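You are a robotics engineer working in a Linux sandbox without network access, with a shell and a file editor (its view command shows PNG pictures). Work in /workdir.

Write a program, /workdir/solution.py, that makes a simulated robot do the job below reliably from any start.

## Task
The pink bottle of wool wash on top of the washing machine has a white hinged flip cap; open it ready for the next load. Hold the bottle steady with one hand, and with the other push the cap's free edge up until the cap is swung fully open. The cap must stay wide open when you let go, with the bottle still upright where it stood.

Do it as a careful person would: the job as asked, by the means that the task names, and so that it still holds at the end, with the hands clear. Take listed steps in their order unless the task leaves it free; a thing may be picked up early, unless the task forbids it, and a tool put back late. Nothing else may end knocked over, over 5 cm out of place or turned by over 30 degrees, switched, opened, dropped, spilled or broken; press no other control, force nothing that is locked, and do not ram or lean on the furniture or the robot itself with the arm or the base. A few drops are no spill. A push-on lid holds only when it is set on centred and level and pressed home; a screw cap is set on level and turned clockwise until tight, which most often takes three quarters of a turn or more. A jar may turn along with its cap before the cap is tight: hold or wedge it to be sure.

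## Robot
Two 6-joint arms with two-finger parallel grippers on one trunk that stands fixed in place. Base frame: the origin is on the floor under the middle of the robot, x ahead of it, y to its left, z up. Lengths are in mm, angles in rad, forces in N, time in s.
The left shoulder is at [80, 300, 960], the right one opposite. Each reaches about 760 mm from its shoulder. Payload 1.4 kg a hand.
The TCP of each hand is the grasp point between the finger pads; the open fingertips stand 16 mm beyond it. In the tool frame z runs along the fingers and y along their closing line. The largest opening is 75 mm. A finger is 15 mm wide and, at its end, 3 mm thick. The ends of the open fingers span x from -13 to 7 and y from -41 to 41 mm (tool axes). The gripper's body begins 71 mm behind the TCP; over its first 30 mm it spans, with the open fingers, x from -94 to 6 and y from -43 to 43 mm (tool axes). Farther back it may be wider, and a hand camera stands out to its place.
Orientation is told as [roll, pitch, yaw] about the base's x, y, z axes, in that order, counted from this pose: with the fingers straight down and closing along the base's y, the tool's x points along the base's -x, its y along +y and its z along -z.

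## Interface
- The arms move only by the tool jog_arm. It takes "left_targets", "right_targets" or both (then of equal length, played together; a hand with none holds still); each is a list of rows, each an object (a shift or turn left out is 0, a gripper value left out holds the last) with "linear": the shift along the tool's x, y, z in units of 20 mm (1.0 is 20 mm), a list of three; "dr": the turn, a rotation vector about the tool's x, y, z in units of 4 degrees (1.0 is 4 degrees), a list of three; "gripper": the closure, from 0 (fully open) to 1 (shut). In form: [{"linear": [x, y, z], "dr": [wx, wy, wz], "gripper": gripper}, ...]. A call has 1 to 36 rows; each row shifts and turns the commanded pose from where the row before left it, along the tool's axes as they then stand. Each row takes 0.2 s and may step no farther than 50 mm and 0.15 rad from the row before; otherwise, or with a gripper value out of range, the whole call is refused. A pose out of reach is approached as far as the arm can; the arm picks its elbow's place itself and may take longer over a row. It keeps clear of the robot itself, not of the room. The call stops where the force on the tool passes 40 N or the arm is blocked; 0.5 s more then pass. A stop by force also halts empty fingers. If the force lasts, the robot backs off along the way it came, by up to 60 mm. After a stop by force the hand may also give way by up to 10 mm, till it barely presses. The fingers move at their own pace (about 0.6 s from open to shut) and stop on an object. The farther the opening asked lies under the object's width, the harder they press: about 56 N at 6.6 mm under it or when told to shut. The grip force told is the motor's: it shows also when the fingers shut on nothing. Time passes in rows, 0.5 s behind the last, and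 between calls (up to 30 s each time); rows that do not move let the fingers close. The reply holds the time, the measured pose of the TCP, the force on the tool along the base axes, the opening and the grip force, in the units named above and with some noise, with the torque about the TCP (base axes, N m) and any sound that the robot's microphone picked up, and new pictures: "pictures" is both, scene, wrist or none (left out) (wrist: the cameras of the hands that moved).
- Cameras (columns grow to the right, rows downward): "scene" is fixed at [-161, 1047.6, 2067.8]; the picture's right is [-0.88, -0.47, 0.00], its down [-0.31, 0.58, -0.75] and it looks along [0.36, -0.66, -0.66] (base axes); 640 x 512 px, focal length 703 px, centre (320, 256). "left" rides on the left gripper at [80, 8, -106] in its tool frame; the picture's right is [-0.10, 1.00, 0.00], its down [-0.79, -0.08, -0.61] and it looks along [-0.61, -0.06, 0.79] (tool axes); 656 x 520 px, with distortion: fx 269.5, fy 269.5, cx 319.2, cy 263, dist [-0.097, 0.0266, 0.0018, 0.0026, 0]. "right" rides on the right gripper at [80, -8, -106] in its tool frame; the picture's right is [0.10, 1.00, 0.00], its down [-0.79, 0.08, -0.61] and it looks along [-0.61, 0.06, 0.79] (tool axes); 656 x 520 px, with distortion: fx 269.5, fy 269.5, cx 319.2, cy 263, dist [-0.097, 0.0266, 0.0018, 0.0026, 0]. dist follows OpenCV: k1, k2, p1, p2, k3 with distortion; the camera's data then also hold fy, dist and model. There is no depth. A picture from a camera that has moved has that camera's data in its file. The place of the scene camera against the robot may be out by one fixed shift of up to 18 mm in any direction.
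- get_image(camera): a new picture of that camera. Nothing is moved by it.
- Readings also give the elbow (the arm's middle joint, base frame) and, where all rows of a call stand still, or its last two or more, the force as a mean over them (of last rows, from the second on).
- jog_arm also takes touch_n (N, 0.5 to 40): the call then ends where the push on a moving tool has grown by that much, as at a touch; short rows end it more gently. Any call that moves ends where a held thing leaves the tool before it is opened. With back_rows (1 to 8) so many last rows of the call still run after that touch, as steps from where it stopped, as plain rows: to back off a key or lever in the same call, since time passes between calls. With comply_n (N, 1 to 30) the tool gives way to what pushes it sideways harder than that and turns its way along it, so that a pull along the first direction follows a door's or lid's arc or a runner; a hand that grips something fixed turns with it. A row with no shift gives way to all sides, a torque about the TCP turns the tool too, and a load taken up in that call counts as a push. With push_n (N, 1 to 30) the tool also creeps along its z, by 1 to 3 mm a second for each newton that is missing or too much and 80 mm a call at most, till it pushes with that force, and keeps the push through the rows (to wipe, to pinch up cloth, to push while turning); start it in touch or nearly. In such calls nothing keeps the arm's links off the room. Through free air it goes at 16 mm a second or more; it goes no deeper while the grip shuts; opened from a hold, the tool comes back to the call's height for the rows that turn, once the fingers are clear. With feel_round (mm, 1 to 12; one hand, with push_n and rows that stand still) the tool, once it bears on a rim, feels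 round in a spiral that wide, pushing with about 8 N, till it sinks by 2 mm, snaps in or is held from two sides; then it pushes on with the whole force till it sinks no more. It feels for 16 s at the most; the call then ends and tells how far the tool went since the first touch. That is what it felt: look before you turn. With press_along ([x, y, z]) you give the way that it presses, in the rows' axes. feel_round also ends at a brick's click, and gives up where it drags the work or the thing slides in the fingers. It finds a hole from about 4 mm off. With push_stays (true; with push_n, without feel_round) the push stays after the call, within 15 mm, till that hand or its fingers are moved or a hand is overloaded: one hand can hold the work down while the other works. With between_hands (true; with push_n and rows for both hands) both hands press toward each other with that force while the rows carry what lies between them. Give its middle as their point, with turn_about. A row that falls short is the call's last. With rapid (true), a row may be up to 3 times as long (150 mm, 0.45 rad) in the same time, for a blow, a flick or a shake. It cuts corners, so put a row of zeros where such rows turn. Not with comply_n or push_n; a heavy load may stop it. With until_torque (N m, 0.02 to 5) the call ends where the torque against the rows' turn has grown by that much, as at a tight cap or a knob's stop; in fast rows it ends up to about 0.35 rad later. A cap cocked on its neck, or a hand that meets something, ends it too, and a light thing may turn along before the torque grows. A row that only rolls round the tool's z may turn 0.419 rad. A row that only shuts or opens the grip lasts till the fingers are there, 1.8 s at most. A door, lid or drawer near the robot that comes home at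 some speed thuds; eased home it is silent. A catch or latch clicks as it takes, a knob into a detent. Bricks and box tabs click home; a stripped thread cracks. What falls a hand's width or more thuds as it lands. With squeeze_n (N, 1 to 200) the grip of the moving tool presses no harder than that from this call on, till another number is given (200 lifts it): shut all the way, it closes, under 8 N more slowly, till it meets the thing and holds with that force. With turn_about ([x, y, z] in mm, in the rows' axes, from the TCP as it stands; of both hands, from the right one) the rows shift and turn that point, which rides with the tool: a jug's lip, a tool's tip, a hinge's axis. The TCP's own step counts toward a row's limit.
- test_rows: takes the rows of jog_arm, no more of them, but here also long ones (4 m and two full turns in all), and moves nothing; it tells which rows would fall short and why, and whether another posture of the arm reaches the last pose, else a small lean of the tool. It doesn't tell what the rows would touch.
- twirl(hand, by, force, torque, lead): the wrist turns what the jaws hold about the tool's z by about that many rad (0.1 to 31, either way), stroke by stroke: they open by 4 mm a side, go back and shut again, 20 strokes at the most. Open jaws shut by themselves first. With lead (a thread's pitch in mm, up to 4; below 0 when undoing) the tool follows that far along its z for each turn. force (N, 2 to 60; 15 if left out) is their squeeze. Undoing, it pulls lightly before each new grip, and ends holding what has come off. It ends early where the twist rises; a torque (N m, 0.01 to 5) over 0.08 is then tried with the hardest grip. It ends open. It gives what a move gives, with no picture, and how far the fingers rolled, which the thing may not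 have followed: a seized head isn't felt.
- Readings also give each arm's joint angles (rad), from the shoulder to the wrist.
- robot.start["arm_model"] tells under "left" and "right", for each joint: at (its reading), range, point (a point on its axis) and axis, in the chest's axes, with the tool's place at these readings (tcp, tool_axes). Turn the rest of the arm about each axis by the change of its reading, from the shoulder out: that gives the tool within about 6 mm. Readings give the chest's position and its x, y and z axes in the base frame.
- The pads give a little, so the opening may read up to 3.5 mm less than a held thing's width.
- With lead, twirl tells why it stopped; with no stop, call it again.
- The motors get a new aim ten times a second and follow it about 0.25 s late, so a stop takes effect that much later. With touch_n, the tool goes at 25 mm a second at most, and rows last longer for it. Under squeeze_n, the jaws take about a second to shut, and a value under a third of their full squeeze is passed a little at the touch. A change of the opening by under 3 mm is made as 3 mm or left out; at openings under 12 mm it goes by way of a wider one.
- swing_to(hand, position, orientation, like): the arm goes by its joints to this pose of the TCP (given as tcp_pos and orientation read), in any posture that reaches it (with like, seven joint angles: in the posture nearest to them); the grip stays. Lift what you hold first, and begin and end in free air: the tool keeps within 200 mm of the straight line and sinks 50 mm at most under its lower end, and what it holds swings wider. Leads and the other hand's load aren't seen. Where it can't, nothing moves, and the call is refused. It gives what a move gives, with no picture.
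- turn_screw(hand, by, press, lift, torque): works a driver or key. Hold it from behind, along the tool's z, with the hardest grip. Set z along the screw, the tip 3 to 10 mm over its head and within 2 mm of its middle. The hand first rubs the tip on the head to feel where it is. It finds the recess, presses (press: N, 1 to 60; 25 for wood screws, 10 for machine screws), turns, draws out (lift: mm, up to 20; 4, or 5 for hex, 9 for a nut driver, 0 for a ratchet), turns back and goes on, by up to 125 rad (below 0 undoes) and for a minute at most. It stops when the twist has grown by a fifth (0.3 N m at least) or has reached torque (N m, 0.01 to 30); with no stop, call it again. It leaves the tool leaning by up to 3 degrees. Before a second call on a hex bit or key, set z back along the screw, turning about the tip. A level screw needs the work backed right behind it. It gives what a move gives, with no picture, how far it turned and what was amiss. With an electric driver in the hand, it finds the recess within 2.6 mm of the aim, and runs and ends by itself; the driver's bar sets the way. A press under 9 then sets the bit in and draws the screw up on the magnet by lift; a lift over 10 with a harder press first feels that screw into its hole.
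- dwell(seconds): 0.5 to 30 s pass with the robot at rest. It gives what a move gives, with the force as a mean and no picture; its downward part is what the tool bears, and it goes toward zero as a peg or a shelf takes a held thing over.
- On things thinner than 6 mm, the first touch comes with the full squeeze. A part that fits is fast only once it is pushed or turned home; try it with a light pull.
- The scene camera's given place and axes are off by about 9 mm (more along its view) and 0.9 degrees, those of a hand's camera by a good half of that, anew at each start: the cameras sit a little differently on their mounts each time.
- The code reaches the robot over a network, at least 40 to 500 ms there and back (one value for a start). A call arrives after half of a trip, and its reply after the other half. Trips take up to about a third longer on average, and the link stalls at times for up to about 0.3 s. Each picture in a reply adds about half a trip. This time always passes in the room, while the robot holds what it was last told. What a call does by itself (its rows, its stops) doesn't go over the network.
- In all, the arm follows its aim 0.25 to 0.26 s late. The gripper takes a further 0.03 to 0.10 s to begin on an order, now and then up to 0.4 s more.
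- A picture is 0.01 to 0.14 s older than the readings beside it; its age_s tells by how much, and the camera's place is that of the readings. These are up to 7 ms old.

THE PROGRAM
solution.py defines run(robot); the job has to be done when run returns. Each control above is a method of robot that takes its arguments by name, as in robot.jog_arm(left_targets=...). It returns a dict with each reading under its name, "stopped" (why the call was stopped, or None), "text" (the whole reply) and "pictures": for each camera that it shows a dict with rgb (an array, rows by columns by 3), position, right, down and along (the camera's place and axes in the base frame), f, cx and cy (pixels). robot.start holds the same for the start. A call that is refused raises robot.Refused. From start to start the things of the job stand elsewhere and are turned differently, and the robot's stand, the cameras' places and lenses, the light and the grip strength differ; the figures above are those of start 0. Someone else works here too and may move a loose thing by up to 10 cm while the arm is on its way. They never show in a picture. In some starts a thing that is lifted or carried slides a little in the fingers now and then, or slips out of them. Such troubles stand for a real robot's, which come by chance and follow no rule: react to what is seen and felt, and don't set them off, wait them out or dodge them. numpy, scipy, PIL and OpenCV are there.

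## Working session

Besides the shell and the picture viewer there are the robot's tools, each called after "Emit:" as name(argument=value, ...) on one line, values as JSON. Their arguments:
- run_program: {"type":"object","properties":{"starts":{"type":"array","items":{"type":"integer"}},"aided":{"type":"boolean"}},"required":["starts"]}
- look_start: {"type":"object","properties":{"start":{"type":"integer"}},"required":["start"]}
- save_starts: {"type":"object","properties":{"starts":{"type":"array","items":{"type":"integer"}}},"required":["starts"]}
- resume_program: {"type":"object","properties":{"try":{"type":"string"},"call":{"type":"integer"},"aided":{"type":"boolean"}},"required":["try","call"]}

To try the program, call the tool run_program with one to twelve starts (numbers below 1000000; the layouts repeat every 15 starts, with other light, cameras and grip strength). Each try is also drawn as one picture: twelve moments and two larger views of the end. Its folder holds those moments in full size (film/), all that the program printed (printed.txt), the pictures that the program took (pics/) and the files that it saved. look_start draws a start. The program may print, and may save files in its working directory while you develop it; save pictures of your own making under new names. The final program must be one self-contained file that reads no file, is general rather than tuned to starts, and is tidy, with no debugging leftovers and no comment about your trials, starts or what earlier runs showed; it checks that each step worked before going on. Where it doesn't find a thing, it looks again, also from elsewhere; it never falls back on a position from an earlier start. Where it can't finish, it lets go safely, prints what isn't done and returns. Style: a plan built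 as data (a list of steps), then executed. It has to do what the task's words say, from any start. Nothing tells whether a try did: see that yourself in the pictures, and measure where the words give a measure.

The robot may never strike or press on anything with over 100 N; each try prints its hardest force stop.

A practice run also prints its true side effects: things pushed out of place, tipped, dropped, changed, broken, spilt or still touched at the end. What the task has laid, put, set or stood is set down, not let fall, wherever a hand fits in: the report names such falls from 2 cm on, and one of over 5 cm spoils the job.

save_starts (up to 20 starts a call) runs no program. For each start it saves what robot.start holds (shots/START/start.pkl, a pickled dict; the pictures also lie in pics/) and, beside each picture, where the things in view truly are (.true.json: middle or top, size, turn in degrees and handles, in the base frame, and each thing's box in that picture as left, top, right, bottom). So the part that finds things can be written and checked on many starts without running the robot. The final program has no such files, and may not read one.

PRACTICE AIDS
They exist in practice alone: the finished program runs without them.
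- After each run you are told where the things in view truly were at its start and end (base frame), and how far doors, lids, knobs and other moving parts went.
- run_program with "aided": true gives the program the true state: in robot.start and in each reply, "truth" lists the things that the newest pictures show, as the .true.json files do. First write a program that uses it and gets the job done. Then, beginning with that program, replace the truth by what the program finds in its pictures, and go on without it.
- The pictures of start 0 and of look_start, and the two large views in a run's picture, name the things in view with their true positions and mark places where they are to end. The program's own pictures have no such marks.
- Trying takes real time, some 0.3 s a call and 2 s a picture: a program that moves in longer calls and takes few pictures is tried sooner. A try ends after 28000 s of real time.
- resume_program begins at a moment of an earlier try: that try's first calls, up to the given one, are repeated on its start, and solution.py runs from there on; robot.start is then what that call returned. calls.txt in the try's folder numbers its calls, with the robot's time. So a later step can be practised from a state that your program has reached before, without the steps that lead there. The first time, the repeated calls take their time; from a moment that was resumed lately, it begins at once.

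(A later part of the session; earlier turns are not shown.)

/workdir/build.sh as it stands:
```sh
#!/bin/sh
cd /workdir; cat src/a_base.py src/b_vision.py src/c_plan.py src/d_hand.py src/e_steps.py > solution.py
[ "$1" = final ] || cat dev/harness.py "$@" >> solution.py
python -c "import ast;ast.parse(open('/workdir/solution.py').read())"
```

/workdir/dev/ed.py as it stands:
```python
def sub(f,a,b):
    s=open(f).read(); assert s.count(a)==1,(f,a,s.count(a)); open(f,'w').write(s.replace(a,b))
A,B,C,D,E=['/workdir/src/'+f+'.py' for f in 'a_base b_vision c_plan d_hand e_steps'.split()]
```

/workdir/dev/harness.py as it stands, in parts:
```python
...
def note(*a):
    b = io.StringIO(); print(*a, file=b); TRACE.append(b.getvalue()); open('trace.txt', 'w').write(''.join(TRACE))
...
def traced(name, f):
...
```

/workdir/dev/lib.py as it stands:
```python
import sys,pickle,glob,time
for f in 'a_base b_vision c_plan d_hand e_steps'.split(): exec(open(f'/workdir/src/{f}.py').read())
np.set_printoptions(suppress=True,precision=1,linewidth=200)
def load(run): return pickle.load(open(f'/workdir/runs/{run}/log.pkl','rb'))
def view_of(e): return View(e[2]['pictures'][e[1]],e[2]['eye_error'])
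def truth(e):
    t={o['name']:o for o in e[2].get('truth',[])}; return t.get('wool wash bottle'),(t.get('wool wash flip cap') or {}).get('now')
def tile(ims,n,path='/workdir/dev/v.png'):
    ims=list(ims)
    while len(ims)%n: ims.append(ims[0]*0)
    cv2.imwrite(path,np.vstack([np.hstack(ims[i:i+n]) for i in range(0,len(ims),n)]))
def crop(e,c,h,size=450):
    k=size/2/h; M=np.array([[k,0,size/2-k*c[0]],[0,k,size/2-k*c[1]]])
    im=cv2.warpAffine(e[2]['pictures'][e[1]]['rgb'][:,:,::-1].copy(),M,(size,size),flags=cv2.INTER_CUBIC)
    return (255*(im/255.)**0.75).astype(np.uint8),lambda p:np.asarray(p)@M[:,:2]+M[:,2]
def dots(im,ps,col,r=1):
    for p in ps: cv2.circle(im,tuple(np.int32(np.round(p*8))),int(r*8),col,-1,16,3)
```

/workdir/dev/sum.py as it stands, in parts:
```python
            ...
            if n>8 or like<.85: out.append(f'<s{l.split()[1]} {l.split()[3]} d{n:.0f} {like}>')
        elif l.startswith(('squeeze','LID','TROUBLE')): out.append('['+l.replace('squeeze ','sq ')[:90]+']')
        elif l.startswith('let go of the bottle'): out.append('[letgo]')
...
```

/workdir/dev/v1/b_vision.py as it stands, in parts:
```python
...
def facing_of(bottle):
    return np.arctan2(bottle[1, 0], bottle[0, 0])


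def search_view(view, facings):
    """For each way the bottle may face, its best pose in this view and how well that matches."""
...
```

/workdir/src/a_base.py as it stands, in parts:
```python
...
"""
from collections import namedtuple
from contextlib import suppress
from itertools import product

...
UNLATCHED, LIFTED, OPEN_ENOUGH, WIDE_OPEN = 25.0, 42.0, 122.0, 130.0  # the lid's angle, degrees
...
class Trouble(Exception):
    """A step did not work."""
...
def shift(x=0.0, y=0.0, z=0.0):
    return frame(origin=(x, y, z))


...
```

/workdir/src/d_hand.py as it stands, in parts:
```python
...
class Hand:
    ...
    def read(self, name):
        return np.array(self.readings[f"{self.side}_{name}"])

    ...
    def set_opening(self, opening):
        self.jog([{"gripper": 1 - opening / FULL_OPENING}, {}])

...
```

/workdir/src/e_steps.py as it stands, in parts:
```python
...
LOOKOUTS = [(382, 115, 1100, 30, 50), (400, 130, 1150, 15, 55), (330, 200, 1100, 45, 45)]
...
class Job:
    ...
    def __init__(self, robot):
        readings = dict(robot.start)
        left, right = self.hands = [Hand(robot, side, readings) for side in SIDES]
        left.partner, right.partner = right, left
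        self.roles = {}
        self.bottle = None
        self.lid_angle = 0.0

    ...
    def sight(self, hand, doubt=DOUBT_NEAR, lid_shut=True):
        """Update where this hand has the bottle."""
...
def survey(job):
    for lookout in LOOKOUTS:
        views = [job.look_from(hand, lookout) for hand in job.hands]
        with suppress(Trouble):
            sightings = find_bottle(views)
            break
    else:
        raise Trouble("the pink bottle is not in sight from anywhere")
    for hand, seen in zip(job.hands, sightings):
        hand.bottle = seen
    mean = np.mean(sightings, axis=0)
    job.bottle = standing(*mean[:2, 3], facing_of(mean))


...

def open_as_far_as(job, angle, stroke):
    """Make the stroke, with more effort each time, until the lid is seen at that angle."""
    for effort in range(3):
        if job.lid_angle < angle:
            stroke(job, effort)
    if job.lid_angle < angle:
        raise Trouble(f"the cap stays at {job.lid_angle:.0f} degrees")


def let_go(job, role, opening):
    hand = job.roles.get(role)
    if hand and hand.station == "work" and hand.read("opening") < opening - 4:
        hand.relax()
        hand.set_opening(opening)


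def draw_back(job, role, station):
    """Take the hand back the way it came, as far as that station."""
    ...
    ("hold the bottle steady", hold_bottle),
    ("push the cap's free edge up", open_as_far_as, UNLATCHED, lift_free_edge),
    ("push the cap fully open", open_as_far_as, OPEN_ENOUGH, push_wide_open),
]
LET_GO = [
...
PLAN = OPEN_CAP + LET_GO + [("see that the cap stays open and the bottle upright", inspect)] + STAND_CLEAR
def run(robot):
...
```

Emit:
run_program(starts=[118,133,129,128], aided=true)

```text
start 118: the program ran to its end; ended at 159 s after 120 calls; force stops 0; side effects: none; picture: runs/037_start118/film.png
truly, at the start (base frame, mm): wool wash bottle middle [591.0, -23.0, 927.0], turned -152.0 degrees; wool wash flip cap middle [591.0, -23.0, 1007.0], turned to -0.0 degrees (shut 0.0, open 130.0); detergent tablet middle [430.0, -270.0, 858.0], turned 80.0 degrees; detergent tablet middle [510.0, -260.0, 858.0], turned 105.0 degrees; tumble dryer start button middle [324.0, 345.0, 760.0], slid to -0.0 (shut 0.0, open 2.0); washing machine start button middle [344.0, -295.0, 760.0], slid to -0.0 (shut 0.0, open 2.0); washing machine power button middle [344.0, -190.0, 760.0], slid to -0.0 (shut 0.0, open 2.0); tumble dryer power button middle [324.0, 450.0, 760.0], slid to -0.0 (shut 0.0, open 2.0); washing machine soap drawer middle [427.0, 146.0, 770.0], slid to 0.0 (shut 0.0, open 200.0); laundry token middle [620.0, -270.0, 852.0], turned 120.0 degrees; washing machine program dial middle [336.0, -35.0, 776.0], turned to 0.0 degrees (shut 0.0, open 315.0); tumble dryer program dial middle [316.0, 605.0, 776.0], turned to 0.0 degrees (shut 0.0, open 315.0); token tin lid middle [748.0, -250.0, 888.0],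 turned to -0.0 degrees (shut 0.0, open 100.0); token tin middle [750.0, -250.0, 867.0], turned -95.0 degrees; laundry basket middle [580.0, 600.0, 985.0], turned -90.0 degrees
truly, at the end (base frame, mm): wool wash bottle middle [591.0, -23.0, 927.0], turned -152.0 degrees; wool wash flip cap middle [605.0, -48.0, 1015.0], turned to 130.0 degrees (shut 0.0, open 130.0); detergent tablet middle [430.0, -270.0, 858.0], turned 80.0 degrees; washing machine start button middle [344.0, -295.0, 760.0], slid to -0.0 (shut 0.0, open 2.0); washing machine power button middle [344.0, -190.0, 760.0], slid to -0.0 (shut 0.0, open 2.0); detergent tablet middle [510.0, -260.0, 858.0], turned 105.0 degrees; washing machine soap drawer middle [427.0, 146.0, 770.0], slid to 0.0 (shut 0.0, open 200.0); washing machine program dial middle [336.0, -35.0, 776.0], turned to 0.0 degrees (shut 0.0, open 315.0); laundry token middle [620.0, -270.0, 852.0], turned 120.0 degrees
truly, parts that move: wool wash flip cap turns from 0 (shut) to 130 (open) degrees: -0 at the start, -0 to 130 on the way, 130 at the end; tumble dryer start button slides from 0 (shut) to 2 (open) mm: -0 at the start, -0 to -0 on the way, -0 at the end; washing machine start button slides from 0 (shut) to 2 (open) mm: -0 at the start, -0 to -0 on the way, -0 at the end; washing machine power button slides from 0 (shut) to 2 (open) mm: -0 at the start, -0 to -0 on the way, -0 at the end; tumble dryer power button slides from 0 (shut) to 2 (open) mm: -0 at the start, -0 to -0 on the way, -0 at the end; washing machine soap drawer slides from 0 (shut) to 200 (open) mm: 0 at the start, 0 to 0 on the way, 0 at the end; washing machine program dial turns from 0 (shut) to 315 (open) degrees: 0 at the start, 0 to 0 on the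 way, 0 at the end; tumble dryer program dial turns from 0 (shut) to 315 (open) degrees: 0 at the start, 0 to 0 on the way, 0 at the end
The cap is wide open and the bottle stands upright.

start 133: the program ran to its end; ended at 198 s after 119 calls; force stops 0; side effects: none; picture: runs/037_start133/film.png
truly, at the start (base frame, mm): wool wash bottle middle [591.0, -23.0, 927.0], turned -152.0 degrees; wool wash flip cap middle [591.0, -23.0, 1007.0], turned to -0.0 degrees (shut 0.0, open 130.0); detergent tablet middle [430.0, -270.0, 858.0], turned 80.0 degrees; detergent tablet middle [510.0, -260.0, 858.0], turned 105.0 degrees; washing machine start button middle [344.0, -295.0, 760.0], slid to -0.0 (shut 0.0, open 2.0); tumble dryer start button middle [324.0, 345.0, 760.0], slid to -0.0 (shut 0.0, open 2.0); washing machine power button middle [344.0, -190.0, 760.0], slid to -0.0 (shut 0.0, open 2.0); tumble dryer power button middle [324.0, 450.0, 760.0], slid to -0.0 (shut 0.0, open 2.0); washing machine soap drawer middle [427.0, 146.0, 770.0], slid to 0.0 (shut 0.0, open 200.0); laundry token middle [620.0, -270.0, 852.0], turned 120.0 degrees; washing machine program dial middle [336.0, -35.0, 776.0], turned to 0.0 degrees (shut 0.0, open 315.0); tumble dryer program dial middle [316.0, 605.0, 776.0], turned to 0.0 degrees (shut 0.0, open 315.0); token tin lid middle [748.0, -250.0, 888.0], turned to -0.0 degrees (shut 0.0, open 100.0); token tin middle [750.0, -250.0, 867.0], turned -95.0 degrees; laundry basket middle [580.0, 600.0, 985.0], turned -90.0 degrees
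truly, at the end (base frame, mm): wool wash bottle middle [588.0, -23.0, 927.0], turned -151.0 degrees; wool wash flip cap middle [602.0, -47.0, 1015.0], turned to 130.0 degrees (shut 0.0, open 130.0); detergent tablet middle [430.0, -270.0, 858.0], turned 80.0 degrees; washing machine start button middle [344.0, -295.0, 760.0], slid to -0.0 (shut 0.0, open 2.0); washing machine power button middle [344.0, -190.0, 760.0], slid to -0.0 (shut 0.0, open 2.0); detergent tablet middle [510.0, -260.0, 858.0], turned 105.0 degrees; washing machine soap drawer middle [427.0, 146.0, 770.0], slid to 0.0 (shut 0.0, open 200.0); washing machine program dial middle [336.0, -35.0, 776.0], turned to 0.0 degrees (shut 0.0, open 315.0); laundry token middle [620.0, -270.0, 852.0], turned 120.0 degrees
truly, parts that move: wool wash flip cap turns from 0 (shut) to 130 (open) degrees: -0 at the start, -0 to 130 on the way, 130 at the end; washing machine start button slides from 0 (shut) to 2 (open) mm: -0 at the start, -0 to -0 on the way, -0 at the end; tumble dryer start button slides from 0 (shut) to 2 (open) mm: -0 at the start, -0 to -0 on the way, -0 at the end; washing machine power button slides from 0 (shut) to 2 (open) mm: -0 at the start, -0 to -0 on the way, -0 at the end; tumble dryer power button slides from 0 (shut) to 2 (open) mm: -0 at the start, -0 to -0 on the way, -0 at the end; washing machine soap drawer slides from 0 (shut) to 200 (open) mm: 0 at the start, 0 to 0 on the way, 0 at the end; washing machine program dial turns from 0 (shut) to 315 (open) degrees: 0 at the start, 0 to 0 on the way, 0 at the end; tumble dryer program dial turns from 0 (shut) to 315 (open) degrees: 0 at the start, 0 to 0 on the way, 0 at the end
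The cap is wide open and the bottle stands upright.

start 129: the program ran to its end; ended at 155 s after 104 calls; force stops 0; side effects: none; picture: runs/037_start129/film.png
truly, at the start (base frame, mm): wool wash bottle middle [585.0, -73.0, 927.0], turned -116.0 degrees; wool wash flip cap middle [585.0, -73.0, 1007.0], turned to -0.0 degrees (shut 0.0, open 130.0); detergent tablet middle [480.0, -320.0, 858.0], turned 80.0 degrees; washing machine start button middle [394.0, -345.0, 760.0], slid to -0.0 (shut 0.0, open 2.0); washing machine power button middle [394.0, -240.0, 760.0], slid to -0.0 (shut 0.0, open 2.0); tumble dryer start button middle [374.0, 295.0, 760.0], slid to -0.0 (shut 0.0, open 2.0); detergent tablet middle [560.0, -310.0, 858.0], turned 105.0 degrees; tumble dryer power button middle [374.0, 400.0, 760.0], slid to -0.0 (shut 0.0, open 2.0); washing machine program dial middle [386.0, -85.0, 776.0], turned to 0.0 degrees (shut 0.0, open 315.0); laundry token middle [670.0, -320.0, 852.0], turned 120.0 degrees; tumble dryer program dial middle [366.0, 555.0, 776.0], turned to 0.0 degrees (shut 0.0, open 315.0); washing machine soap drawer middle [477.0, 96.0, 770.0], slid to 0.0 (shut 0.0, open 200.0); token tin lid middle [798.0, -300.0, 888.0], turned to -0.0 degrees (shut 0.0, open 100.0); token tin middle [800.0, -300.0, 867.0], turned -95.0 degrees; laundry basket middle [630.0, 550.0, 985.0], turned -90.0 degrees
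truly, at the end (base frame, mm): wool wash bottle middle [586.0, -75.0, 927.0], turned -115.0 degrees; wool wash flip cap middle [612.0, -86.0, 1015.0], turned to 130.0 degrees (shut 0.0, open 130.0); detergent tablet middle [480.0, -320.0, 858.0], turned 80.0 degrees; tumble dryer start button middle [374.0, 295.0, 760.0], slid to -0.0 (shut 0.0, open 2.0); washing machine power button middle [394.0, -240.0, 760.0], slid to -0.0 (shut 0.0, open 2.0); washing machine start button middle [394.0, -345.0, 760.0], slid to -0.0 (shut 0.0, open 2.0); washing machine program dial middle [386.0, -85.0, 776.0], turned to 0.0 degrees (shut 0.0, open 315.0); tumble dryer power button middle [374.0, 400.0, 760.0], slid to -0.0 (shut 0.0, open 2.0); detergent tablet middle [560.0, -310.0, 858.0], turned 105.0 degrees; washing machine soap drawer middle [477.0, 96.0, 770.0], slid to 0.0 (shut 0.0, open 200.0); laundry token middle [670.0, -320.0, 852.0], turned 120.0 degrees
truly, parts that move: wool wash flip cap turns from 0 (shut) to 130 (open) degrees: -0 at the start, -0 to 130 on the way, 130 at the end; washing machine start button slides from 0 (shut) to 2 (open) mm: -0 at the start, -0 to -0 on the way, -0 at the end; washing machine power button slides from 0 (shut) to 2 (open) mm: -0 at the start, -0 to -0 on the way, -0 at the end; tumble dryer start button slides from 0 (shut) to 2 (open) mm: -0 at the start, -0 to -0 on the way, -0 at the end; tumble dryer power button slides from 0 (shut) to 2 (open) mm: -0 at the start, -0 to -0 on the way, -0 at the end; washing machine program dial turns from 0 (shut) to 315 (open) degrees: 0 at the start, 0 to 0 on the way, 0 at the end; tumble dryer program dial turns from 0 (shut) to 315 (open) degrees: 0 at the start, 0 to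 0 on the way, 0 at the end; washing machine soap drawer slides from 0 (shut) to 200 (open) mm: 0 at the start, 0 to 0 on the way, 0 at the end
The cap is wide open and the bottle stands upright.

start 128: the program ran to its end; ended at 160 s after 109 calls; force stops 0; side effects: none; picture: runs/037_start128/film.png
truly, at the start (base frame, mm): wool wash bottle middle [433.0, 116.0, 927.0], turned 80.0 degrees; wool wash flip cap middle [433.0, 116.0, 1007.0], turned to -0.0 degrees (shut 0.0, open 130.0); detergent tablet middle [480.0, -220.0, 858.0], turned 80.0 degrees; washing machine start button middle [394.0, -245.0, 760.0], slid to -0.0 (shut 0.0, open 2.0); tumble dryer start button middle [374.0, 395.0, 760.0], slid to -0.0 (shut 0.0, open 2.0); washing machine soap drawer middle [477.0, 196.0, 770.0], slid to 0.0 (shut 0.0, open 200.0); detergent tablet middle [560.0, -210.0, 858.0], turned 105.0 degrees; washing machine power button middle [394.0, -140.0, 760.0], slid to -0.0 (shut 0.0, open 2.0); tumble dryer power button middle [374.0, 500.0, 760.0], slid to -0.0 (shut 0.0, open 2.0); laundry token middle [670.0, -220.0, 852.0], turned 120.0 degrees; washing machine program dial middle [386.0, 15.0, 776.0], turned to 0.0 degrees (shut 0.0, open 315.0); tumble dryer program dial middle [366.0, 655.0, 776.0], turned to 0.0 degrees (shut 0.0, open 315.0); token tin lid middle [798.0, -200.0, 888.0], turned to -0.0 degrees (shut 0.0, open 100.0); token tin middle [800.0, -200.0, 867.0], turned -95.0 degrees; laundry basket middle [630.0, 650.0, 985.0], turned -90.0 degrees
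truly, at the end (base frame, mm): wool wash bottle middle [441.0, 115.0, 927.0], turned 81.0 degrees; wool wash flip cap middle [413.0, 120.0, 1015.0], turned to 130.0 degrees (shut 0.0, open 130.0); detergent tablet middle [480.0, -220.0, 858.0], turned 80.0 degrees; washing machine start button middle [394.0, -245.0, 760.0], slid to -0.0 (shut 0.0, open 2.0); washing machine power button middle [394.0, -140.0, 760.0], slid to -0.0 (shut 0.0, open 2.0); detergent tablet middle [560.0, -210.0, 858.0], turned 105.0 degrees; washing machine soap drawer middle [477.0, 196.0, 770.0], slid to 0.0 (shut 0.0, open 200.0); washing machine program dial middle [386.0, 15.0, 776.0], turned to 0.0 degrees (shut 0.0, open 315.0); laundry token middle [670.0, -220.0, 852.0], turned 120.0 degrees
truly, parts that move: wool wash flip cap turns from 0 (shut) to 130 (open) degrees: -0 at the start, -0 to 130 on the way, 130 at the end; washing machine start button slides from 0 (shut) to 2 (open) mm: -0 at the start, -0 to -0 on the way, -0 at the end; tumble dryer start button slides from 0 (shut) to 2 (open) mm: -0 at the start, -0 to -0 on the way, -0 at the end; washing machine soap drawer slides from 0 (shut) to 200 (open) mm: 0 at the start, 0 to 0 on the way, 0 at the end; washing machine power button slides from 0 (shut) to 2 (open) mm: -0 at the start, -0 to -0 on the way, -0 at the end; tumble dryer power button slides from 0 (shut) to 2 (open) mm: -0 at the start, -0 to -0 on the way, -0 at the end; washing machine program dial turns from 0 (shut) to 315 (open) degrees: 0 at the start, 0 to 0 on the way, 0 at the end; tumble dryer program dial turns from 0 (shut) to 315 (open) degrees: 0 at the start, 0 to 0 on the way, 0 at the end
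The cap is wide open and the bottle stands upright.
```

```bash
cd /workdir && python dev/sum.py '037*'
```

```text
037_start118 0,0,y0,t0,L0 [(left,0,7),(right,120,29)] [LID 0.0] [sq left 58.8 60.1] 1,0,y0,t0,L0 [sq right 30.8 59.8] 1,-1,y0,t0,L0 1,-1,y0,t0,L0.1 2,-1,y0,t1,L0.3 2,-1,y0,t1,L2 2,-2,y0,t1,L7.8 2,-1,y0,t1,L12.5 2,-1,y0,t1,L16.9 2,-1,y0,t1,L25.1 2,-1,y0,t1,L36.4 2,-1,y0,t1,L44.6 2,-1,y0,t1,L44.7 2,-1,y0,t1,L42.8 [LID 42.5] 2,-1,y0,t0,L130 [LID 130.0] [letgo] 0,0,y0,t0,L130 <s34 above d11 0.96> [LID 130.0]
037_start128 0,0,y0,t0,L0 [(right,290,7),(left,110,53)] <s6 above d12 0.94> [LID 0.0] [sq right 45.0 51.2] 1,1,y1,t0,L0 [sq left 31.0 51.0] -1,1,y2,t1,L0.1 -1,1,y3,t2,L0.2 -2,1,y3,t3,L0.3 -3,1,y3,t3,L1.9 -1,1,y3,t2,L8.3 0,1,y3,t2,L13.1 1,0,y2,t1,L20.4 5,-2,y1,t1,L31.1 9,-3,y0,t1,L45.2 8,-1,y0,t0,L45.1 <s29 work d8 0.97> [LID 45.0] 8,-1,y1,t0,L130 [LID 130.0] [letgo] <s33 above d12 0.94> [LID 130.0]
037_start129 0,0,y0,t0,L0 [(left,310,7),(right,100,5)] [LID 0.0] [sq left 50.0 57.8] 2,0,y1,t0,L0 [sq right 31.0 57.6] 2,0,y1,t0,L0.2 2,0,y1,t1,L0.6 1,-1,y0,t0,L9.2 2,-1,y0,t0,L14.1 2,-1,y1,t0,L18.2 2,-1,y1,t0,L22.4 2,-1,y1,t0,L29.2 2,-1,y1,t0,L36.6 2,-1,y1,t0,L44 [LID 42.5] 2,-1,y1,t0,L130 [LID 130.0] [letgo] 1,-2,y1,t0,L130 <s32 above d11 0.95> [LID 130.0]
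037_start133 0,0,y0,t0,L0 [(left,0,7),(right,120,29)] <s9 above d8 0.95> [LID 0.0] [sq left 58.8 59.6] -1,1,y0,t0,L0 [sq right 30.8 59.9] -1,0,y0,t0,L0.1 0,0,y0,t0,L0.4 -1,0,y0,t0,L6.1 0,0,y0,t0,L10.1 0,0,y0,t0,L14 0,0,y0,t0,L22.1 0,0,y0,t0,L28.3 0,0,y0,t0,L34.9 -1,0,y0,t0,L42.2 0,0,y0,t0,L39.4 [LID 40.0] 0,0,y0,t0,L130 [LID 130.0] [letgo] -3,0,y1,t0,L130 <s33 above d10 0.96> [LID 130.0]
```

```bash
cd /workdir && python - <<'X'
exec(open('dev/ed.py').read())
s=open(E).read(); a=s.index("def open_as_far_as"); b=s.index("def let_go")
open(E,'w').write(s[:a]+'''def swing_lid_open(job):
    """Make whichever stroke the lid's angle calls for; one that falls short is varied and made again."""
    made = Counter()
    while job.lid_angle < OPEN_ENOUGH:
        stroke = lift_free_edge if job.lid_angle < UNLATCHED else push_wide_open
        if made[stroke] == 3:
            raise Trouble(f"the cap stays at {job.lid_angle:.0f} degrees")
        stroke(job, made[stroke])
        made[stroke] += 1


'''+s[b:])
sub(E,'''    ("push the cap's free edge up", open_as_far_as, UNLATCHED, lift_free_edge),
    ("push the cap fully open", open_as_far_as, OPEN_ENOUGH, push_wide_open),
''','''    ("push the cap's free edge up until it is fully open", swing_lid_open),
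''')
sub(A,"from collections import namedtuple","from collections import Counter, namedtuple")
sub(A,"from itertools import product","from itertools import cycle, islice, product")
sub(E,'''        self.roles = {}
''','''        self.roles = {}
        self.lookouts = cycle(LOOKOUTS)
''')
sub(E,"    for lookout in LOOKOUTS:\n","    for lookout in islice(job.lookouts, len(LOOKOUTS)):\n")
sub(E,'''        hand.set_opening(opening)
''','''        hand.set_opening(opening)
        with suppress(Trouble):
            job.sight(hand, lid_shut=False)
''')
X
./build.sh && python dev/mock.py 2 1:20 13:5:10:15
cat > dev/t_marg.py <<'E'
# survey margins and sighting stats over runs
exec(open('/workdir/dev/lib.py').read())
import re
LAY=[(605,-130,154),(450,-133,67),(454,-35,118),(595,47,-67),(536,-68,72),(500,-103,54),(479,18,102),(491,-84,90),(433,116,-10),(585,-73,154),(614,119,-113),(464,81,-80),(516,133,-162),(591,-23,118),(470,22,112)]
def f(run):
    L=load(run); T=open(f'/workdir/runs/{run}/trace.txt').read(); k=next(i for i,e in enumerate(L) if e[2]['station']); n=int(run.split('start')[1]); tab=LAY[n%15][2]
    sc=[search_view(view_of(e),np.radians(np.arange(0,360,10)))[1] for e in L[k-2:k]]; s=sum(sc); b=s.argmax(); far=[i for i in range(36) if abs((i-b+18)%36-18)>6]
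    likes=[float(x) for x in re.findall(r'like (\S+)',T)]
    yaw={e[1]:round((np.degrees(facing_of(e[2]['seen']))-tab+180)%360-180) for e in L if e[2]['station']=='beside' and 'seen' in e[2]}
    tilt=max(np.degrees(np.arccos(e[2]['seen'][2,2])) for e in L if 'seen' in e[2])
    return f"{run[:3]}_{n} L{n%15} looks{k} best {[round(x.max(),2).item() for x in sc]} margin {s[b]-s[far].max():.2f} yaw {list(yaw.values())} minlike {min(likes)} tilt {tilt:.0f} eye {[int(norm(e[2]['eye_error'])) for e in L[k-2:k]]}"
from multiprocessing import Pool
R=sorted(sum((glob.glob('/workdir/runs/'+a) for a in sys.argv[1:]),[]))
for r in Pool().imap(f,[r.split('/')[-1] for r in R]): print(r)
E
python dev/t_marg.py '034*' '035*' '036*12?' '036*13?' '037*128'
```

```text
2 calls 80 sights 27 gap 8 unreach 0 home [0, 0] OK 
1:20 calls 87 sights 33 gap 9 unreach 0 home [0, 0] Could not push the cap's free edge up until it is fully open. OK 
13:5:10:15 calls 164 sights 42 gap 9 unreach 0 home [0, 0] Could not bring the opening hand beside the cap. Could not bring the opening hand beside the cap. Could not bring the opening hand beside the cap. OK 
034_10 L10 looks6 best [0.92, 0.85] margin 0.59 yaw [2, 2] minlike 0.89 tilt 3 eye [3, 11]
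034_2 L2 looks6 best [0.9, 0.93] margin 0.50 yaw [3, 0] minlike 0.88 tilt 7 eye [5, 9]
034_3 L3 looks6 best [0.96, 0.91] margin 0.30 yaw [2, 2] minlike 0.93 tilt 4 eye [12, 4]
034_6 L6 looks6 best [0.89, 0.93] margin 0.41 yaw [0, -2] minlike 0.93 tilt 5 eye [6, 12]
034_8 L8 looks6 best [0.96, 0.91] margin 0.17 yaw [0, -1] minlike 0.94 tilt 5 eye [7, 9]
034_9 L9 looks6 best [0.89, 0.91] margin 0.74 yaw [3, -2] minlike 0.93 tilt 3 eye [7, 9]
035_105 L0 looks6 best [0.9, 0.9] margin 0.77 yaw [-2, -1] minlike 0.93 tilt 6 eye [8, 14]
035_106 L1 looks6 best [0.92, 0.96] margin 0.35 yaw [-4, 0] minlike 0.92 tilt 5 eye [13, 9]
035_109 L4 looks6 best [0.93, 0.96] margin 0.38 yaw [-2, 4] minlike 0.9 tilt 7 eye [3, 4]
035_110 L5 looks6 best [0.93, 0.96] margin 0.33 yaw [-2, -1] minlike 0.93 tilt 5 eye [3, 4]
035_112 L7 looks6 best [0.93, 0.94] margin 0.46 yaw [-1, 0] minlike 0.89 tilt 4 eye [10, 7]
035_116 L11 looks6 best [0.94, 0.91] margin 0.42 yaw [1, 1] minlike 0.89 tilt 4 eye [6, 3]
035_117 L12 looks6 best [0.93, 0.87] margin 0.76 yaw [-3, 0] minlike 0.94 tilt 8 eye [6, 5]
035_118 L13 looks6 best [0.9, 0.92] margin 0.57 yaw [1, 3] minlike 0.9 tilt 3 eye [2, 5]
035_119 L14 looks6 best [0.9, 0.93] margin 0.47 yaw [-2, 3] minlike 0.93 tilt 2 eye [16, 14]
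036_120 L0 looks6 best [0.9, 0.93] margin 0.78 yaw [-1, -1] minlike 0.93 tilt 3 eye [13, 2]
036_129 L9 looks6 best [0.9, 0.93] margin 0.73 yaw [3, -1] minlike 0.93 tilt 3 eye [4, 10]
036_130 L10 looks6 best [0.93, 0.9] margin 0.62 yaw [2, 2] minlike 0.9 tilt 3 eye [5, 10]
036_133 L13 looks6 best [0.91, 0.92] margin 0.57 yaw [-1, 0] minlike 0.88 tilt 4 eye [7, 7]
037_128 L8 looks6 best [0.96, 0.94] margin 0.27 yaw [2, -3] minlike 0.94 tilt 7 eye [8, 3]
```

```bash
cd /workdir && cat > dev/e18.py <<'E'
def bad_survey(job, N=[0]):
    survey(job); N[0] += 1
    note('  SURVEY', job.bottle[:2, 3], round(np.degrees(facing_of(job.bottle))))
    a = np.random.default_rng(N[0] + int(abs(job.bottle[1, 3]))).uniform(0, 6.28); d = shift(*np.array([np.cos(a), np.sin(a)]) * {1: 95, 2: 65, 3: 30}.get(N[0], 0))
    note('  SURVEY offset', d[:2, 3])
    job.bottle = d @ job.bottle
    for h in job.hands: h.bottle = d @ h.bottle
PLAN[2] = (PLAN[2][0], traced(PLAN[2][0], bad_survey))
E
sed -i "s/('squeeze','LID','TROUBLE')/('squeeze','LID','TROUBLE','SURVEY')/" dev/sum.py; ./build.sh dev/e18.py
```

```text
(no output)
```

Emit:
run_program(starts=[135,136,143,145,147], aided=true)

```text
start 135: the program ran to its end; ended at 319 s after 198 calls; force stops 0; side effects: wool wash was pushed out of place; picture: runs/038_start135/film.png
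truly, at the start (base frame, mm): wool wash bottle middle [605.0, -130.0, 927.0], turned -116.0 degrees; wool wash flip cap middle [605.0, -130.0, 1007.0], turned to -0.0 degrees (shut 0.0, open 130.0); detergent tablet middle [430.0, -270.0, 858.0], turned 80.0 degrees; detergent tablet middle [510.0, -260.0, 858.0], turned 105.0 degrees; tumble dryer start button middle [324.0, 345.0, 760.0], slid to -0.0 (shut 0.0, open 2.0); washing machine start button middle [344.0, -295.0, 760.0], slid to -0.0 (shut 0.0, open 2.0); washing machine power button middle [344.0, -190.0, 760.0], slid to -0.0 (shut 0.0, open 2.0); tumble dryer power button middle [324.0, 450.0, 760.0], slid to -0.0 (shut 0.0, open 2.0); laundry token middle [620.0, -270.0, 852.0], turned 120.0 degrees; washing machine soap drawer middle [427.0, 146.0, 770.0], slid to 0.0 (shut 0.0, open 200.0); washing machine program dial middle [336.0, -35.0, 776.0], turned to 0.0 degrees (shut 0.0, open 315.0); tumble dryer program dial middle [316.0, 605.0, 776.0], turned to 0.0 degrees (shut 0.0, open 315.0); token tin lid middle [748.0, -250.0, 888.0], turned to -0.0 degrees (shut 0.0, open 100.0); token tin middle [750.0, -250.0, 867.0], turned -95.0 degrees; laundry basket middle [580.0, 600.0, 985.0], turned -90.0 degrees
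truly, at the end (base frame, mm): wool wash bottle middle [631.0, -110.0, 927.0], turned -73.0 degrees; wool wash flip cap middle [658.0, -102.0, 1015.0], turned to 130.0 degrees (shut 0.0, open 130.0); detergent tablet middle [430.0, -270.0, 858.0], turned 80.0 degrees; washing machine start button middle [344.0, -295.0, 760.0], slid to -0.0 (shut 0.0, open 2.0); washing machine power button middle [344.0, -190.0, 760.0], slid to -0.0 (shut 0.0, open 2.0); detergent tablet middle [510.0, -260.0, 858.0], turned 105.0 degrees; washing machine soap drawer middle [427.0, 146.0, 770.0], slid to 0.0 (shut 0.0, open 200.0); washing machine program dial middle [336.0, -35.0, 776.0], turned to 0.0 degrees (shut 0.0, open 315.0); laundry token middle [620.0, -270.0, 852.0], turned 120.0 degrees
truly, parts that move: wool wash flip cap turns from 0 (shut) to 130 (open) degrees: -0 at the start, -0 to 130 on the way, 130 at the end; tumble dryer start button slides from 0 (shut) to 2 (open) mm: -0 at the start, -0 to -0 on the way, -0 at the end; washing machine start button slides from 0 (shut) to 2 (open) mm: -0 at the start, -0 to -0 on the way, -0 at the end; washing machine power button slides from 0 (shut) to 2 (open) mm: -0 at the start, -0 to -0 on the way, -0 at the end; tumble dryer power button slides from 0 (shut) to 2 (open) mm: -0 at the start, -0 to -0 on the way, -0 at the end; washing machine soap drawer slides from 0 (shut) to 200 (open) mm: 0 at the start, 0 to 0 on the way, 0 at the end; washing machine program dial turns from 0 (shut) to 315 (open) degrees: 0 at the start, 0 to 0 on the way, 0 at the end; tumble dryer program dial turns from 0 (shut) to 315 (open) degrees: 0 at the start, 0 to 0 on the way, 0 at the end
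Could not bring the holding hand beside the bottle: the bottle is not where it was seen before.
Could not bring the holding hand beside the bottle: the bottle is not where it was seen before.
Could not push the cap's free edge up until it is fully open: the right hand stays 23 mm from its place.
Could not choose which hand holds and which opens: the two hands can't both get at the bottle where it stands.
Not done: choose which hand holds and which opens. The cap was last seen open by 15 of 130 degrees.

start 136: the program ran to its end; ended at 221 s after 130 calls; force stops 0; side effects: none; picture: runs/038_start136/film.png
truly, at the start (base frame, mm): wool wash bottle middle [450.0, -133.0, 927.0], turned 157.0 degrees; wool wash flip cap middle [450.0, -133.0, 1007.0], turned to -0.0 degrees (shut 0.0, open 130.0); detergent tablet middle [480.0, -270.0, 858.0], turned 80.0 degrees; washing machine start button middle [394.0, -295.0, 760.0], slid to -0.0 (shut 0.0, open 2.0); tumble dryer start button middle [374.0, 345.0, 760.0], slid to -0.0 (shut 0.0, open 2.0); washing machine power button middle [394.0, -190.0, 760.0], slid to -0.0 (shut 0.0, open 2.0); detergent tablet middle [560.0, -260.0, 858.0], turned 105.0 degrees; tumble dryer power button middle [374.0, 450.0, 760.0], slid to -0.0 (shut 0.0, open 2.0); washing machine soap drawer middle [477.0, 146.0, 770.0], slid to 0.0 (shut 0.0, open 200.0); laundry token middle [670.0, -270.0, 852.0], turned 120.0 degrees; washing machine program dial middle [386.0, -35.0, 776.0], turned to 0.0 degrees (shut 0.0, open 315.0); tumble dryer program dial middle [366.0, 605.0, 776.0], turned to 0.0 degrees (shut 0.0, open 315.0); token tin lid middle [798.0, -250.0, 888.0], turned to -0.0 degrees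 (shut 0.0, open 100.0); token tin middle [800.0, -250.0, 867.0], turned -95.0 degrees
truly, at the end (base frame, mm): wool wash bottle middle [449.0, -132.0, 927.0], turned 157.0 degrees; wool wash flip cap middle [438.0, -158.0, 1015.0], turned to 130.0 degrees (shut 0.0, open 130.0); detergent tablet middle [480.0, -270.0, 858.0], turned 80.0 degrees; washing machine start button middle [394.0, -295.0, 760.0], slid to -0.0 (shut 0.0, open 2.0); washing machine power button middle [394.0, -190.0, 760.0], slid to -0.0 (shut 0.0, open 2.0); tumble dryer start button middle [374.0, 345.0, 760.0], slid to -0.0 (shut 0.0, open 2.0); detergent tablet middle [560.0, -260.0, 858.0], turned 105.0 degrees; washing machine soap drawer middle [477.0, 146.0, 770.0], slid to 0.0 (shut 0.0, open 200.0); washing machine program dial middle [386.0, -35.0, 776.0], turned to 0.0 degrees (shut 0.0, open 315.0); laundry token middle [670.0, -270.0, 852.0], turned 120.0 degrees
truly, parts that move: wool wash flip cap turns from 0 (shut) to 130 (open) degrees: -0 at the start, -0 to 130 on the way, 130 at the end; washing machine start button slides from 0 (shut) to 2 (open) mm: -0 at the start, -0 to -0 on the way, -0 at the end; tumble dryer start button slides from 0 (shut) to 2 (open) mm: -0 at the start, -0 to -0 on the way, -0 at the end; washing machine power button slides from 0 (shut) to 2 (open) mm: -0 at the start, -0 to -0 on the way, -0 at the end; tumble dryer power button slides from 0 (shut) to 2 (open) mm: -0 at the start, -0 to -0 on the way, -0 at the end; washing machine soap drawer slides from 0 (shut) to 200 (open) mm: 0 at the start, 0 to 0 on the way, 0 at the end; washing machine program dial turns from 0 (shut) to 315 (open) degrees: 0 at the start, 0 to 0 on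 the way, 0 at the end; tumble dryer program dial turns from 0 (shut) to 315 (open) degrees: 0 at the start, 0 to 0 on the way, 0 at the end
Could not bring the holding hand beside the bottle: the bottle is not where it was seen before.
Could not bring the holding hand beside the bottle: the bottle is not where it was seen before.
The cap is wide open and the bottle stands upright.

start 143: the program ran to its end; ended at 258 s after 133 calls; force stops 0; side effects: none; picture: runs/038_start143/film.png
truly, at the start (base frame, mm): wool wash bottle middle [433.0, 116.0, 927.0], turned 80.0 degrees; wool wash flip cap middle [433.0, 116.0, 1007.0], turned to -0.0 degrees (shut 0.0, open 130.0); detergent tablet middle [480.0, -220.0, 858.0], turned 80.0 degrees; washing machine start button middle [394.0, -245.0, 760.0], slid to -0.0 (shut 0.0, open 2.0); tumble dryer start button middle [374.0, 395.0, 760.0], slid to -0.0 (shut 0.0, open 2.0); washing machine soap drawer middle [477.0, 196.0, 770.0], slid to 0.0 (shut 0.0, open 200.0); detergent tablet middle [560.0, -210.0, 858.0], turned 105.0 degrees; washing machine power button middle [394.0, -140.0, 760.0], slid to -0.0 (shut 0.0, open 2.0); tumble dryer power button middle [374.0, 500.0, 760.0], slid to -0.0 (shut 0.0, open 2.0); laundry token middle [670.0, -220.0, 852.0], turned 120.0 degrees; washing machine program dial middle [386.0, 15.0, 776.0], turned to 0.0 degrees (shut 0.0, open 315.0); tumble dryer program dial middle [366.0, 655.0, 776.0], turned to 0.0 degrees (shut 0.0, open 315.0); token tin lid middle [798.0, -200.0, 888.0], turned to -0.0 degrees (shut 0.0, open 100.0); token tin middle [800.0, -200.0, 867.0], turned -95.0 degrees; laundry basket middle [630.0, 650.0,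 985.0], turned -90.0 degrees
truly, at the end (base frame, mm): wool wash bottle middle [440.0, 114.0, 927.0], turned 80.0 degrees; wool wash flip cap middle [412.0, 119.0, 1015.0], turned to 130.0 degrees (shut 0.0, open 130.0); detergent tablet middle [480.0, -220.0, 858.0], turned 80.0 degrees; washing machine start button middle [394.0, -245.0, 760.0], slid to -0.0 (shut 0.0, open 2.0); washing machine power button middle [394.0, -140.0, 760.0], slid to -0.0 (shut 0.0, open 2.0); detergent tablet middle [560.0, -210.0, 858.0], turned 105.0 degrees; washing machine soap drawer middle [477.0, 196.0, 770.0], slid to 0.0 (shut 0.0, open 200.0); washing machine program dial middle [386.0, 15.0, 776.0], turned to 0.0 degrees (shut 0.0, open 315.0); laundry token middle [670.0, -220.0, 852.0], turned 120.0 degrees
truly, parts that move: wool wash flip cap turns from 0 (shut) to 130 (open) degrees: -0 at the start, -0 to 130 on the way, 130 at the end; washing machine start button slides from 0 (shut) to 2 (open) mm: -0 at the start, -0 to -0 on the way, -0 at the end; tumble dryer start button slides from 0 (shut) to 2 (open) mm: -0 at the start, -0 to -0 on the way, -0 at the end; washing machine soap drawer slides from 0 (shut) to 200 (open) mm: 0 at the start, 0 to 0 on the way, 0 at the end; washing machine power button slides from 0 (shut) to 2 (open) mm: -0 at the start, -0 to -0 on the way, -0 at the end; tumble dryer power button slides from 0 (shut) to 2 (open) mm: -0 at the start, -0 to -0 on the way, -0 at the end; washing machine program dial turns from 0 (shut) to 315 (open) degrees: 0 at the start, 0 to 0 on the way, 0 at the end; tumble dryer program dial turns from 0 (shut) to 315 (open) degrees: 0 at the start, 0 to 0 on the way, 0 at the end
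Could not bring the holding hand beside the bottle: the bottle is not where it was seen before.
Could not bring the holding hand beside the bottle: the bottle is not where it was seen before.
The cap is wide open and the bottle stands upright.

start 145: the program ran to its end; ended at 202 s after 133 calls; force stops 0; side effects: none; picture: runs/038_start145/film.png
truly, at the start (base frame, mm): wool wash bottle middle [614.0, 119.0, 927.0], turned -23.0 degrees; wool wash flip cap middle [614.0, 119.0, 1007.0], turned to -0.0 degrees (shut 0.0, open 130.0); detergent tablet middle [480.0, -220.0, 858.0], turned 80.0 degrees; washing machine start button middle [394.0, -245.0, 760.0], slid to -0.0 (shut 0.0, open 2.0); tumble dryer start button middle [374.0, 395.0, 760.0], slid to -0.0 (shut 0.0, open 2.0); washing machine soap drawer middle [477.0, 196.0, 770.0], slid to 0.0 (shut 0.0, open 200.0); detergent tablet middle [560.0, -210.0, 858.0], turned 105.0 degrees; washing machine power button middle [394.0, -140.0, 760.0], slid to -0.0 (shut 0.0, open 2.0); tumble dryer power button middle [374.0, 500.0, 760.0], slid to -0.0 (shut 0.0, open 2.0); laundry token middle [670.0, -220.0, 852.0], turned 120.0 degrees; washing machine program dial middle [386.0, 15.0, 776.0], turned to 0.0 degrees (shut 0.0, open 315.0); tumble dryer program dial middle [366.0, 655.0, 776.0], turned to 0.0 degrees (shut 0.0, open 315.0); token tin lid middle [798.0, -200.0, 888.0], turned to -0.0 degrees (shut 0.0, open 100.0); token tin middle [800.0, -200.0, 867.0], turned -95.0 degrees; laundry basket middle [630.0, 650.0, 985.0], turned -90.0 degrees
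truly, at the end (base frame, mm): wool wash bottle middle [615.0, 121.0, 927.0], turned -23.0 degrees; wool wash flip cap middle [626.0, 147.0, 1015.0], turned to 130.0 degrees (shut 0.0, open 130.0); detergent tablet middle [480.0, -220.0, 858.0], turned 80.0 degrees; washing machine start button middle [394.0, -245.0, 760.0], slid to -0.0 (shut 0.0, open 2.0); washing machine power button middle [394.0, -140.0, 760.0], slid to -0.0 (shut 0.0, open 2.0); tumble dryer start button middle [374.0, 395.0, 760.0], slid to -0.0 (shut 0.0, open 2.0); detergent tablet middle [560.0, -210.0, 858.0], turned 105.0 degrees; washing machine soap drawer middle [477.0, 196.0, 770.0], slid to 0.0 (shut 0.0, open 200.0); washing machine program dial middle [386.0, 15.0, 776.0], turned to 0.0 degrees (shut 0.0, open 315.0); laundry token middle [670.0, -220.0, 852.0], turned 120.0 degrees
truly, parts that move: wool wash flip cap turns from 0 (shut) to 130 (open) degrees: -0 at the start, -0 to 130 on the way, 130 at the end; washing machine start button slides from 0 (shut) to 2 (open) mm: -0 at the start, -0 to -0 on the way, -0 at the end; tumble dryer start button slides from 0 (shut) to 2 (open) mm: -0 at the start, -0 to -0 on the way, -0 at the end; washing machine soap drawer slides from 0 (shut) to 200 (open) mm: 0 at the start, 0 to 0 on the way, 0 at the end; washing machine power button slides from 0 (shut) to 2 (open) mm: -0 at the start, -0 to -0 on the way, -0 at the end; tumble dryer power button slides from 0 (shut) to 2 (open) mm: -0 at the start, -0 to -0 on the way, -0 at the end; washing machine program dial turns from 0 (shut) to 315 (open) degrees: 0 at the start, 0 to 0 on the way, 0 at the end; tumble dryer program dial turns from 0 (shut) to 315 (open) degrees: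 0 at the start, 0 to 0 on the way, 0 at the end
Could not choose which hand holds and which opens: the two hands can't both get at the bottle where it stands.
Could not choose which hand holds and which opens: there is no clear way for the hand.
The cap is wide open and the bottle stands upright.

start 147: the program ran to its end; ended at 222 s after 132 calls; force stops 0; side effects: none; picture: runs/038_start147/film.png
truly, at the start (base frame, mm): wool wash bottle middle [516.0, 133.0, 927.0], turned -72.0 degrees; wool wash flip cap middle [516.0, 133.0, 1007.0], turned to -0.0 degrees (shut 0.0, open 130.0); detergent tablet middle [480.0, -220.0, 858.0], turned 80.0 degrees; washing machine start button middle [394.0, -245.0, 760.0], slid to -0.0 (shut 0.0, open 2.0); tumble dryer start button middle [374.0, 395.0, 760.0], slid to -0.0 (shut 0.0, open 2.0); washing machine soap drawer middle [477.0, 196.0, 770.0], slid to 0.0 (shut 0.0, open 200.0); detergent tablet middle [560.0, -210.0, 858.0], turned 105.0 degrees; washing machine power button middle [394.0, -140.0, 760.0], slid to -0.0 (shut 0.0, open 2.0); tumble dryer power button middle [374.0, 500.0, 760.0], slid to -0.0 (shut 0.0, open 2.0); laundry token middle [670.0, -220.0, 852.0], turned 120.0 degrees; washing machine program dial middle [386.0, 15.0, 776.0], turned to 0.0 degrees (shut 0.0, open 315.0); token tin lid middle [798.0, -200.0, 888.0], turned to -0.0 degrees (shut 0.0, open 100.0); token tin middle [800.0, -200.0, 867.0], turned -95.0 degrees; laundry basket middle [630.0, 650.0, 985.0], turned -90.0 degrees
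truly, at the end (base frame, mm): wool wash bottle middle [513.0, 132.0, 927.0], turned -71.0 degrees; wool wash flip cap middle [540.0, 142.0, 1015.0], turned to 130.0 degrees (shut 0.0, open 130.0); detergent tablet middle [480.0, -220.0, 858.0], turned 80.0 degrees; washing machine start button middle [394.0, -245.0, 760.0], slid to -0.0 (shut 0.0, open 2.0); washing machine power button middle [394.0, -140.0, 760.0], slid to -0.0 (shut 0.0, open 2.0); tumble dryer start button middle [374.0, 395.0, 760.0], slid to -0.0 (shut 0.0, open 2.0); detergent tablet middle [560.0, -210.0, 858.0], turned 105.0 degrees; washing machine soap drawer middle [477.0, 196.0, 770.0], slid to 0.0 (shut 0.0, open 200.0); washing machine program dial middle [386.0, 15.0, 776.0], turned to 0.0 degrees (shut 0.0, open 315.0); laundry token middle [670.0, -220.0, 852.0], turned 120.0 degrees
truly, parts that move: wool wash flip cap turns from 0 (shut) to 130 (open) degrees: -0 at the start, -0 to 130 on the way, 130 at the end; washing machine start button slides from 0 (shut) to 2 (open) mm: -0 at the start, -0 to -0 on the way, -0 at the end; tumble dryer start button slides from 0 (shut) to 2 (open) mm: -0 at the start, -0 to -0 on the way, -0 at the end; washing machine soap drawer slides from 0 (shut) to 200 (open) mm: 0 at the start, 0 to 0 on the way, 0 at the end; washing machine power button slides from 0 (shut) to 2 (open) mm: -0 at the start, -0 to -0 on the way, -0 at the end; tumble dryer power button slides from 0 (shut) to 2 (open) mm: -0 at the start, -0 to -0 on the way, -0 at the end; washing machine program dial turns from 0 (shut) to 315 (open) degrees: 0 at the start, 0 to 0 on the way, 0 at the end; token tin lid turns from 0 (shut) to 100 (open) degrees: -0 at the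 start, -0 to -0 on the way, -0 at the end
Could not bring the holding hand beside the bottle: the bottle is not where it was seen before.
Could not bring the holding hand beside the bottle: the bottle is not where it was seen before.
The cap is wide open and the bottle stands upright.
```

```bash
cd /workdir && python dev/sum.py '038*'
```

```text
038_start135 0,0,y0,t0,L0 [SURVEY [599.3 -130.1] 152] [SURVEY offset [-57.7 -75.5]] [(left,300,7),(right,90,5)] [TROUBLE the bottle is not where it was seen before] [SURVEY [599.7 -129.6] 152] [SURVEY offset [-39.5 -51.6]] [(left,300,7),(right,90,5)] [TROUBLE the bottle is not where it was seen before] [SURVEY [601.8 -135.3] 152] [SURVEY offset [-26.9 -13.3]] [(left,300,7),(right,100,5)] <s12 above d42 0.94> <s13 before d11 0.97> <s15 above d28 0.93> [LID 0.0] [sq left 45.6 56.1] 2,-4,y8,t0,L0 [sq right 30.6 56.1] 3,-4,y8,t0,L0 3,-4,y8,t0,L2.9 3,-4,y8,t0,L7.9 3,-4,y8,t0,L11.7 3,-4,y8,t0,L16.7 3,-4,y8,t0,L20.7 4,-5,y8,t0,L25.1 4,-5,y8,t0,L29.5 4,-5,y9,t1,L35.4 4,-6,y10,t1,L41.7 4,-6,y10,t1,L42 4,-6,y10,t1,L41 [LID 40.0] 4,-6,y10,t1,L130 [LID 15.0] 5,-6,y10,t0,L130 <s37 work d10 0.94> 21,2,y14,t0,L130 <s38 work d13 0.87> 30,7,y17,t0,L130 <s39 work d12 0.86> 37,12,y19,t0,L130 <s40 work d9 0.84> 43,16,y20,t0,L130 <s41 work d9 0.83> [TROUBLE the right hand stays 23 mm from its place] 35,14,y18,t2,L130 26,20,y43,t0,L130 [SURVEY [631.5 -113.1] -165] [SURVEY offset [0. -0.]] [TROUBLE the two hands can't both get at the bottle where it stands] [(left,300,7),(right,100,5)]
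038_start136 0,0,y0,t0,L0 [SURVEY [446. -121.9] 64] [SURVEY offset [43.1 -84.7]] [(left,10,7),(right,130,65)] [TROUBLE the bottle is not where it was seen before] [SURVEY [443.9 -119.8] 61] [SURVEY offset [-43.7 -48.1]] [(left,0,7),(right,120,65)] [TROUBLE the bottle is not where it was seen before] [SURVEY [448.4 -125.2] 62] [SURVEY offset [-16.3 -25.2]] [(left,10,7),(right,130,65)] <s12 above d49 0.96> <s15 above d30 0.95> [LID 2.5] [sq left 58.3 52.2] 0,-1,y0,t0,L0 1,-1,y0,t0,L0 [sq right 31.0 51.8] 1,-1,y0,t0,L0.2 0,-2,y0,t1,L0.2 0,-4,y0,t2,L0.4 0,-4,y0,t2,L1.7 1,-2,y0,t1,L7.9 1,-2,y0,t1,L12.5 1,-2,y0,t1,L19.1 1,-2,y0,t1,L27.8 3,-1,y0,t1,L46.4 3,-1,y0,t0,L46.3 [LID 45.0] 3,-1,y0,t0,L130 [LID 127.5] [letgo] -1,1,y0,t0,L130 <s39 above d10 0.94> [LID 130.0]
038_start143 0,0,y0,t0,L0 [SURVEY [437.5 115. ] -15] [SURVEY offset [44.6 83.9]] [(right,300,7),(left,120,41)] [TROUBLE the bottle is not where it was seen before] [SURVEY [438.6 117.6] -12] [SURVEY offset [62.5 -17.8]] [(right,290,7),(left,120,53)] [TROUBLE the bottle is not where it was seen before] [SURVEY [440.3 116.9] -12] [SURVEY offset [28.8 -8.2]] [(right,290,7),(left,110,53)] <s12 above d39 0.94> <s15 above d34 0.96> [LID 0.0] [sq right 45.1 51.1] 0,1,y0,t0,L0 [sq left 31.1 51.2] -2,1,y1,t1,L0.2 -3,1,y2,t2,L0.3 -3,1,y2,t3,L0.7 -2,1,y2,t2,L4.4 -2,1,y2,t2,L9.1 -1,1,y2,t1,L14.1 0,0,y2,t1,L21.6 7,-2,y0,t1,L33.6 9,-3,y0,t1,L45.2 8,-1,y0,t0,L45.3 <s35 work d9 0.97> [LID 45.0] 8,-1,y0,t1,L130 [LID 127.5] [letgo] 7,-2,y0,t0,L130 <s40 above d11 0.94> [LID 130.0]
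038_start145 0,0,y0,t0,L0 [SURVEY [615.7 119.7] -112] [SURVEY offset [57.4 -75.7]] [TROUBLE the two hands can't both get at the bottle where it stands] [SURVEY [616.2 119.3] -112] [SURVEY offset [-43.7 -48.1]] [TROUBLE there is no clear way for the hand] [(right,30,7),(left,260,17)] [SURVEY [614.9 117. ] -112] [SURVEY offset [18.1 -23.9]] [(right,10,7),(left,260,29)] <s10 above d39 0.9> <s13 above d31 0.97> [LID 2.5] [sq right 57.8 60.1] 2,1,y0,t0,L0 [sq left 30.9 60.3] 3,2,y0,t0,L0 3,4,y0,t2,L0.2 3,4,y0,t2,L0.4 3,4,y0,t2,L3.3 2,3,y0,t1,L11.3 2,3,y0,t1,L16.3 2,3,y0,t1,L27.2 3,3,y0,t1,L34.6 3,2,y0,t1,L42.6 3,2,y0,t1,L42.7 3,3,y0,t1,L42.7 [LID 40.0] 3,3,y0,t1,L130 [LID 130.0] [letgo] 1,2,y0,t0,L130 [LID 130.0]
038_start147 0,0,y0,t0,L0 [SURVEY [539.4 127.9] -163] [SURVEY offset [-51.5 -79.8]] [(left,290,7),(right,80,5)] [TROUBLE the bottle is not where it was seen before] [SURVEY [544.5 126.6] -163] [SURVEY offset [-35.2 -54.6]] [(right,80,7),(left,300,5)] [TROUBLE the bottle is not where it was seen before] [SURVEY [541.2 127.2] -163] [SURVEY offset [-28.7 8.7]] [(right,90,7),(left,290,29)] <s12 above d16 0.93> <s13 before d9 0.96> <s15 above d25 0.96> [LID 0.0] [sq right 43.2 57.9] -1,0,y0,t0,L0 -1,0,y1,t0,L0 [sq left 30.9 58.3] -1,0,y1,t0,L0.2 -1,0,y1,t0,L0.4 -1,0,y1,t0,L6 -1,0,y1,t0,L10.6 -1,0,y1,t0,L17.8 -1,0,y1,t0,L22.6 -1,0,y1,t0,L27.9 -1,0,y1,t0,L34.7 -1,0,y1,t0,L41 [LID 42.5] -1,0,y1,t0,L130 [LID 130.0] [letgo] -3,-1,y1,t0,L130 <s39 above d16 0.96> <s40 above d15 0.92> [LID 130.0]
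```

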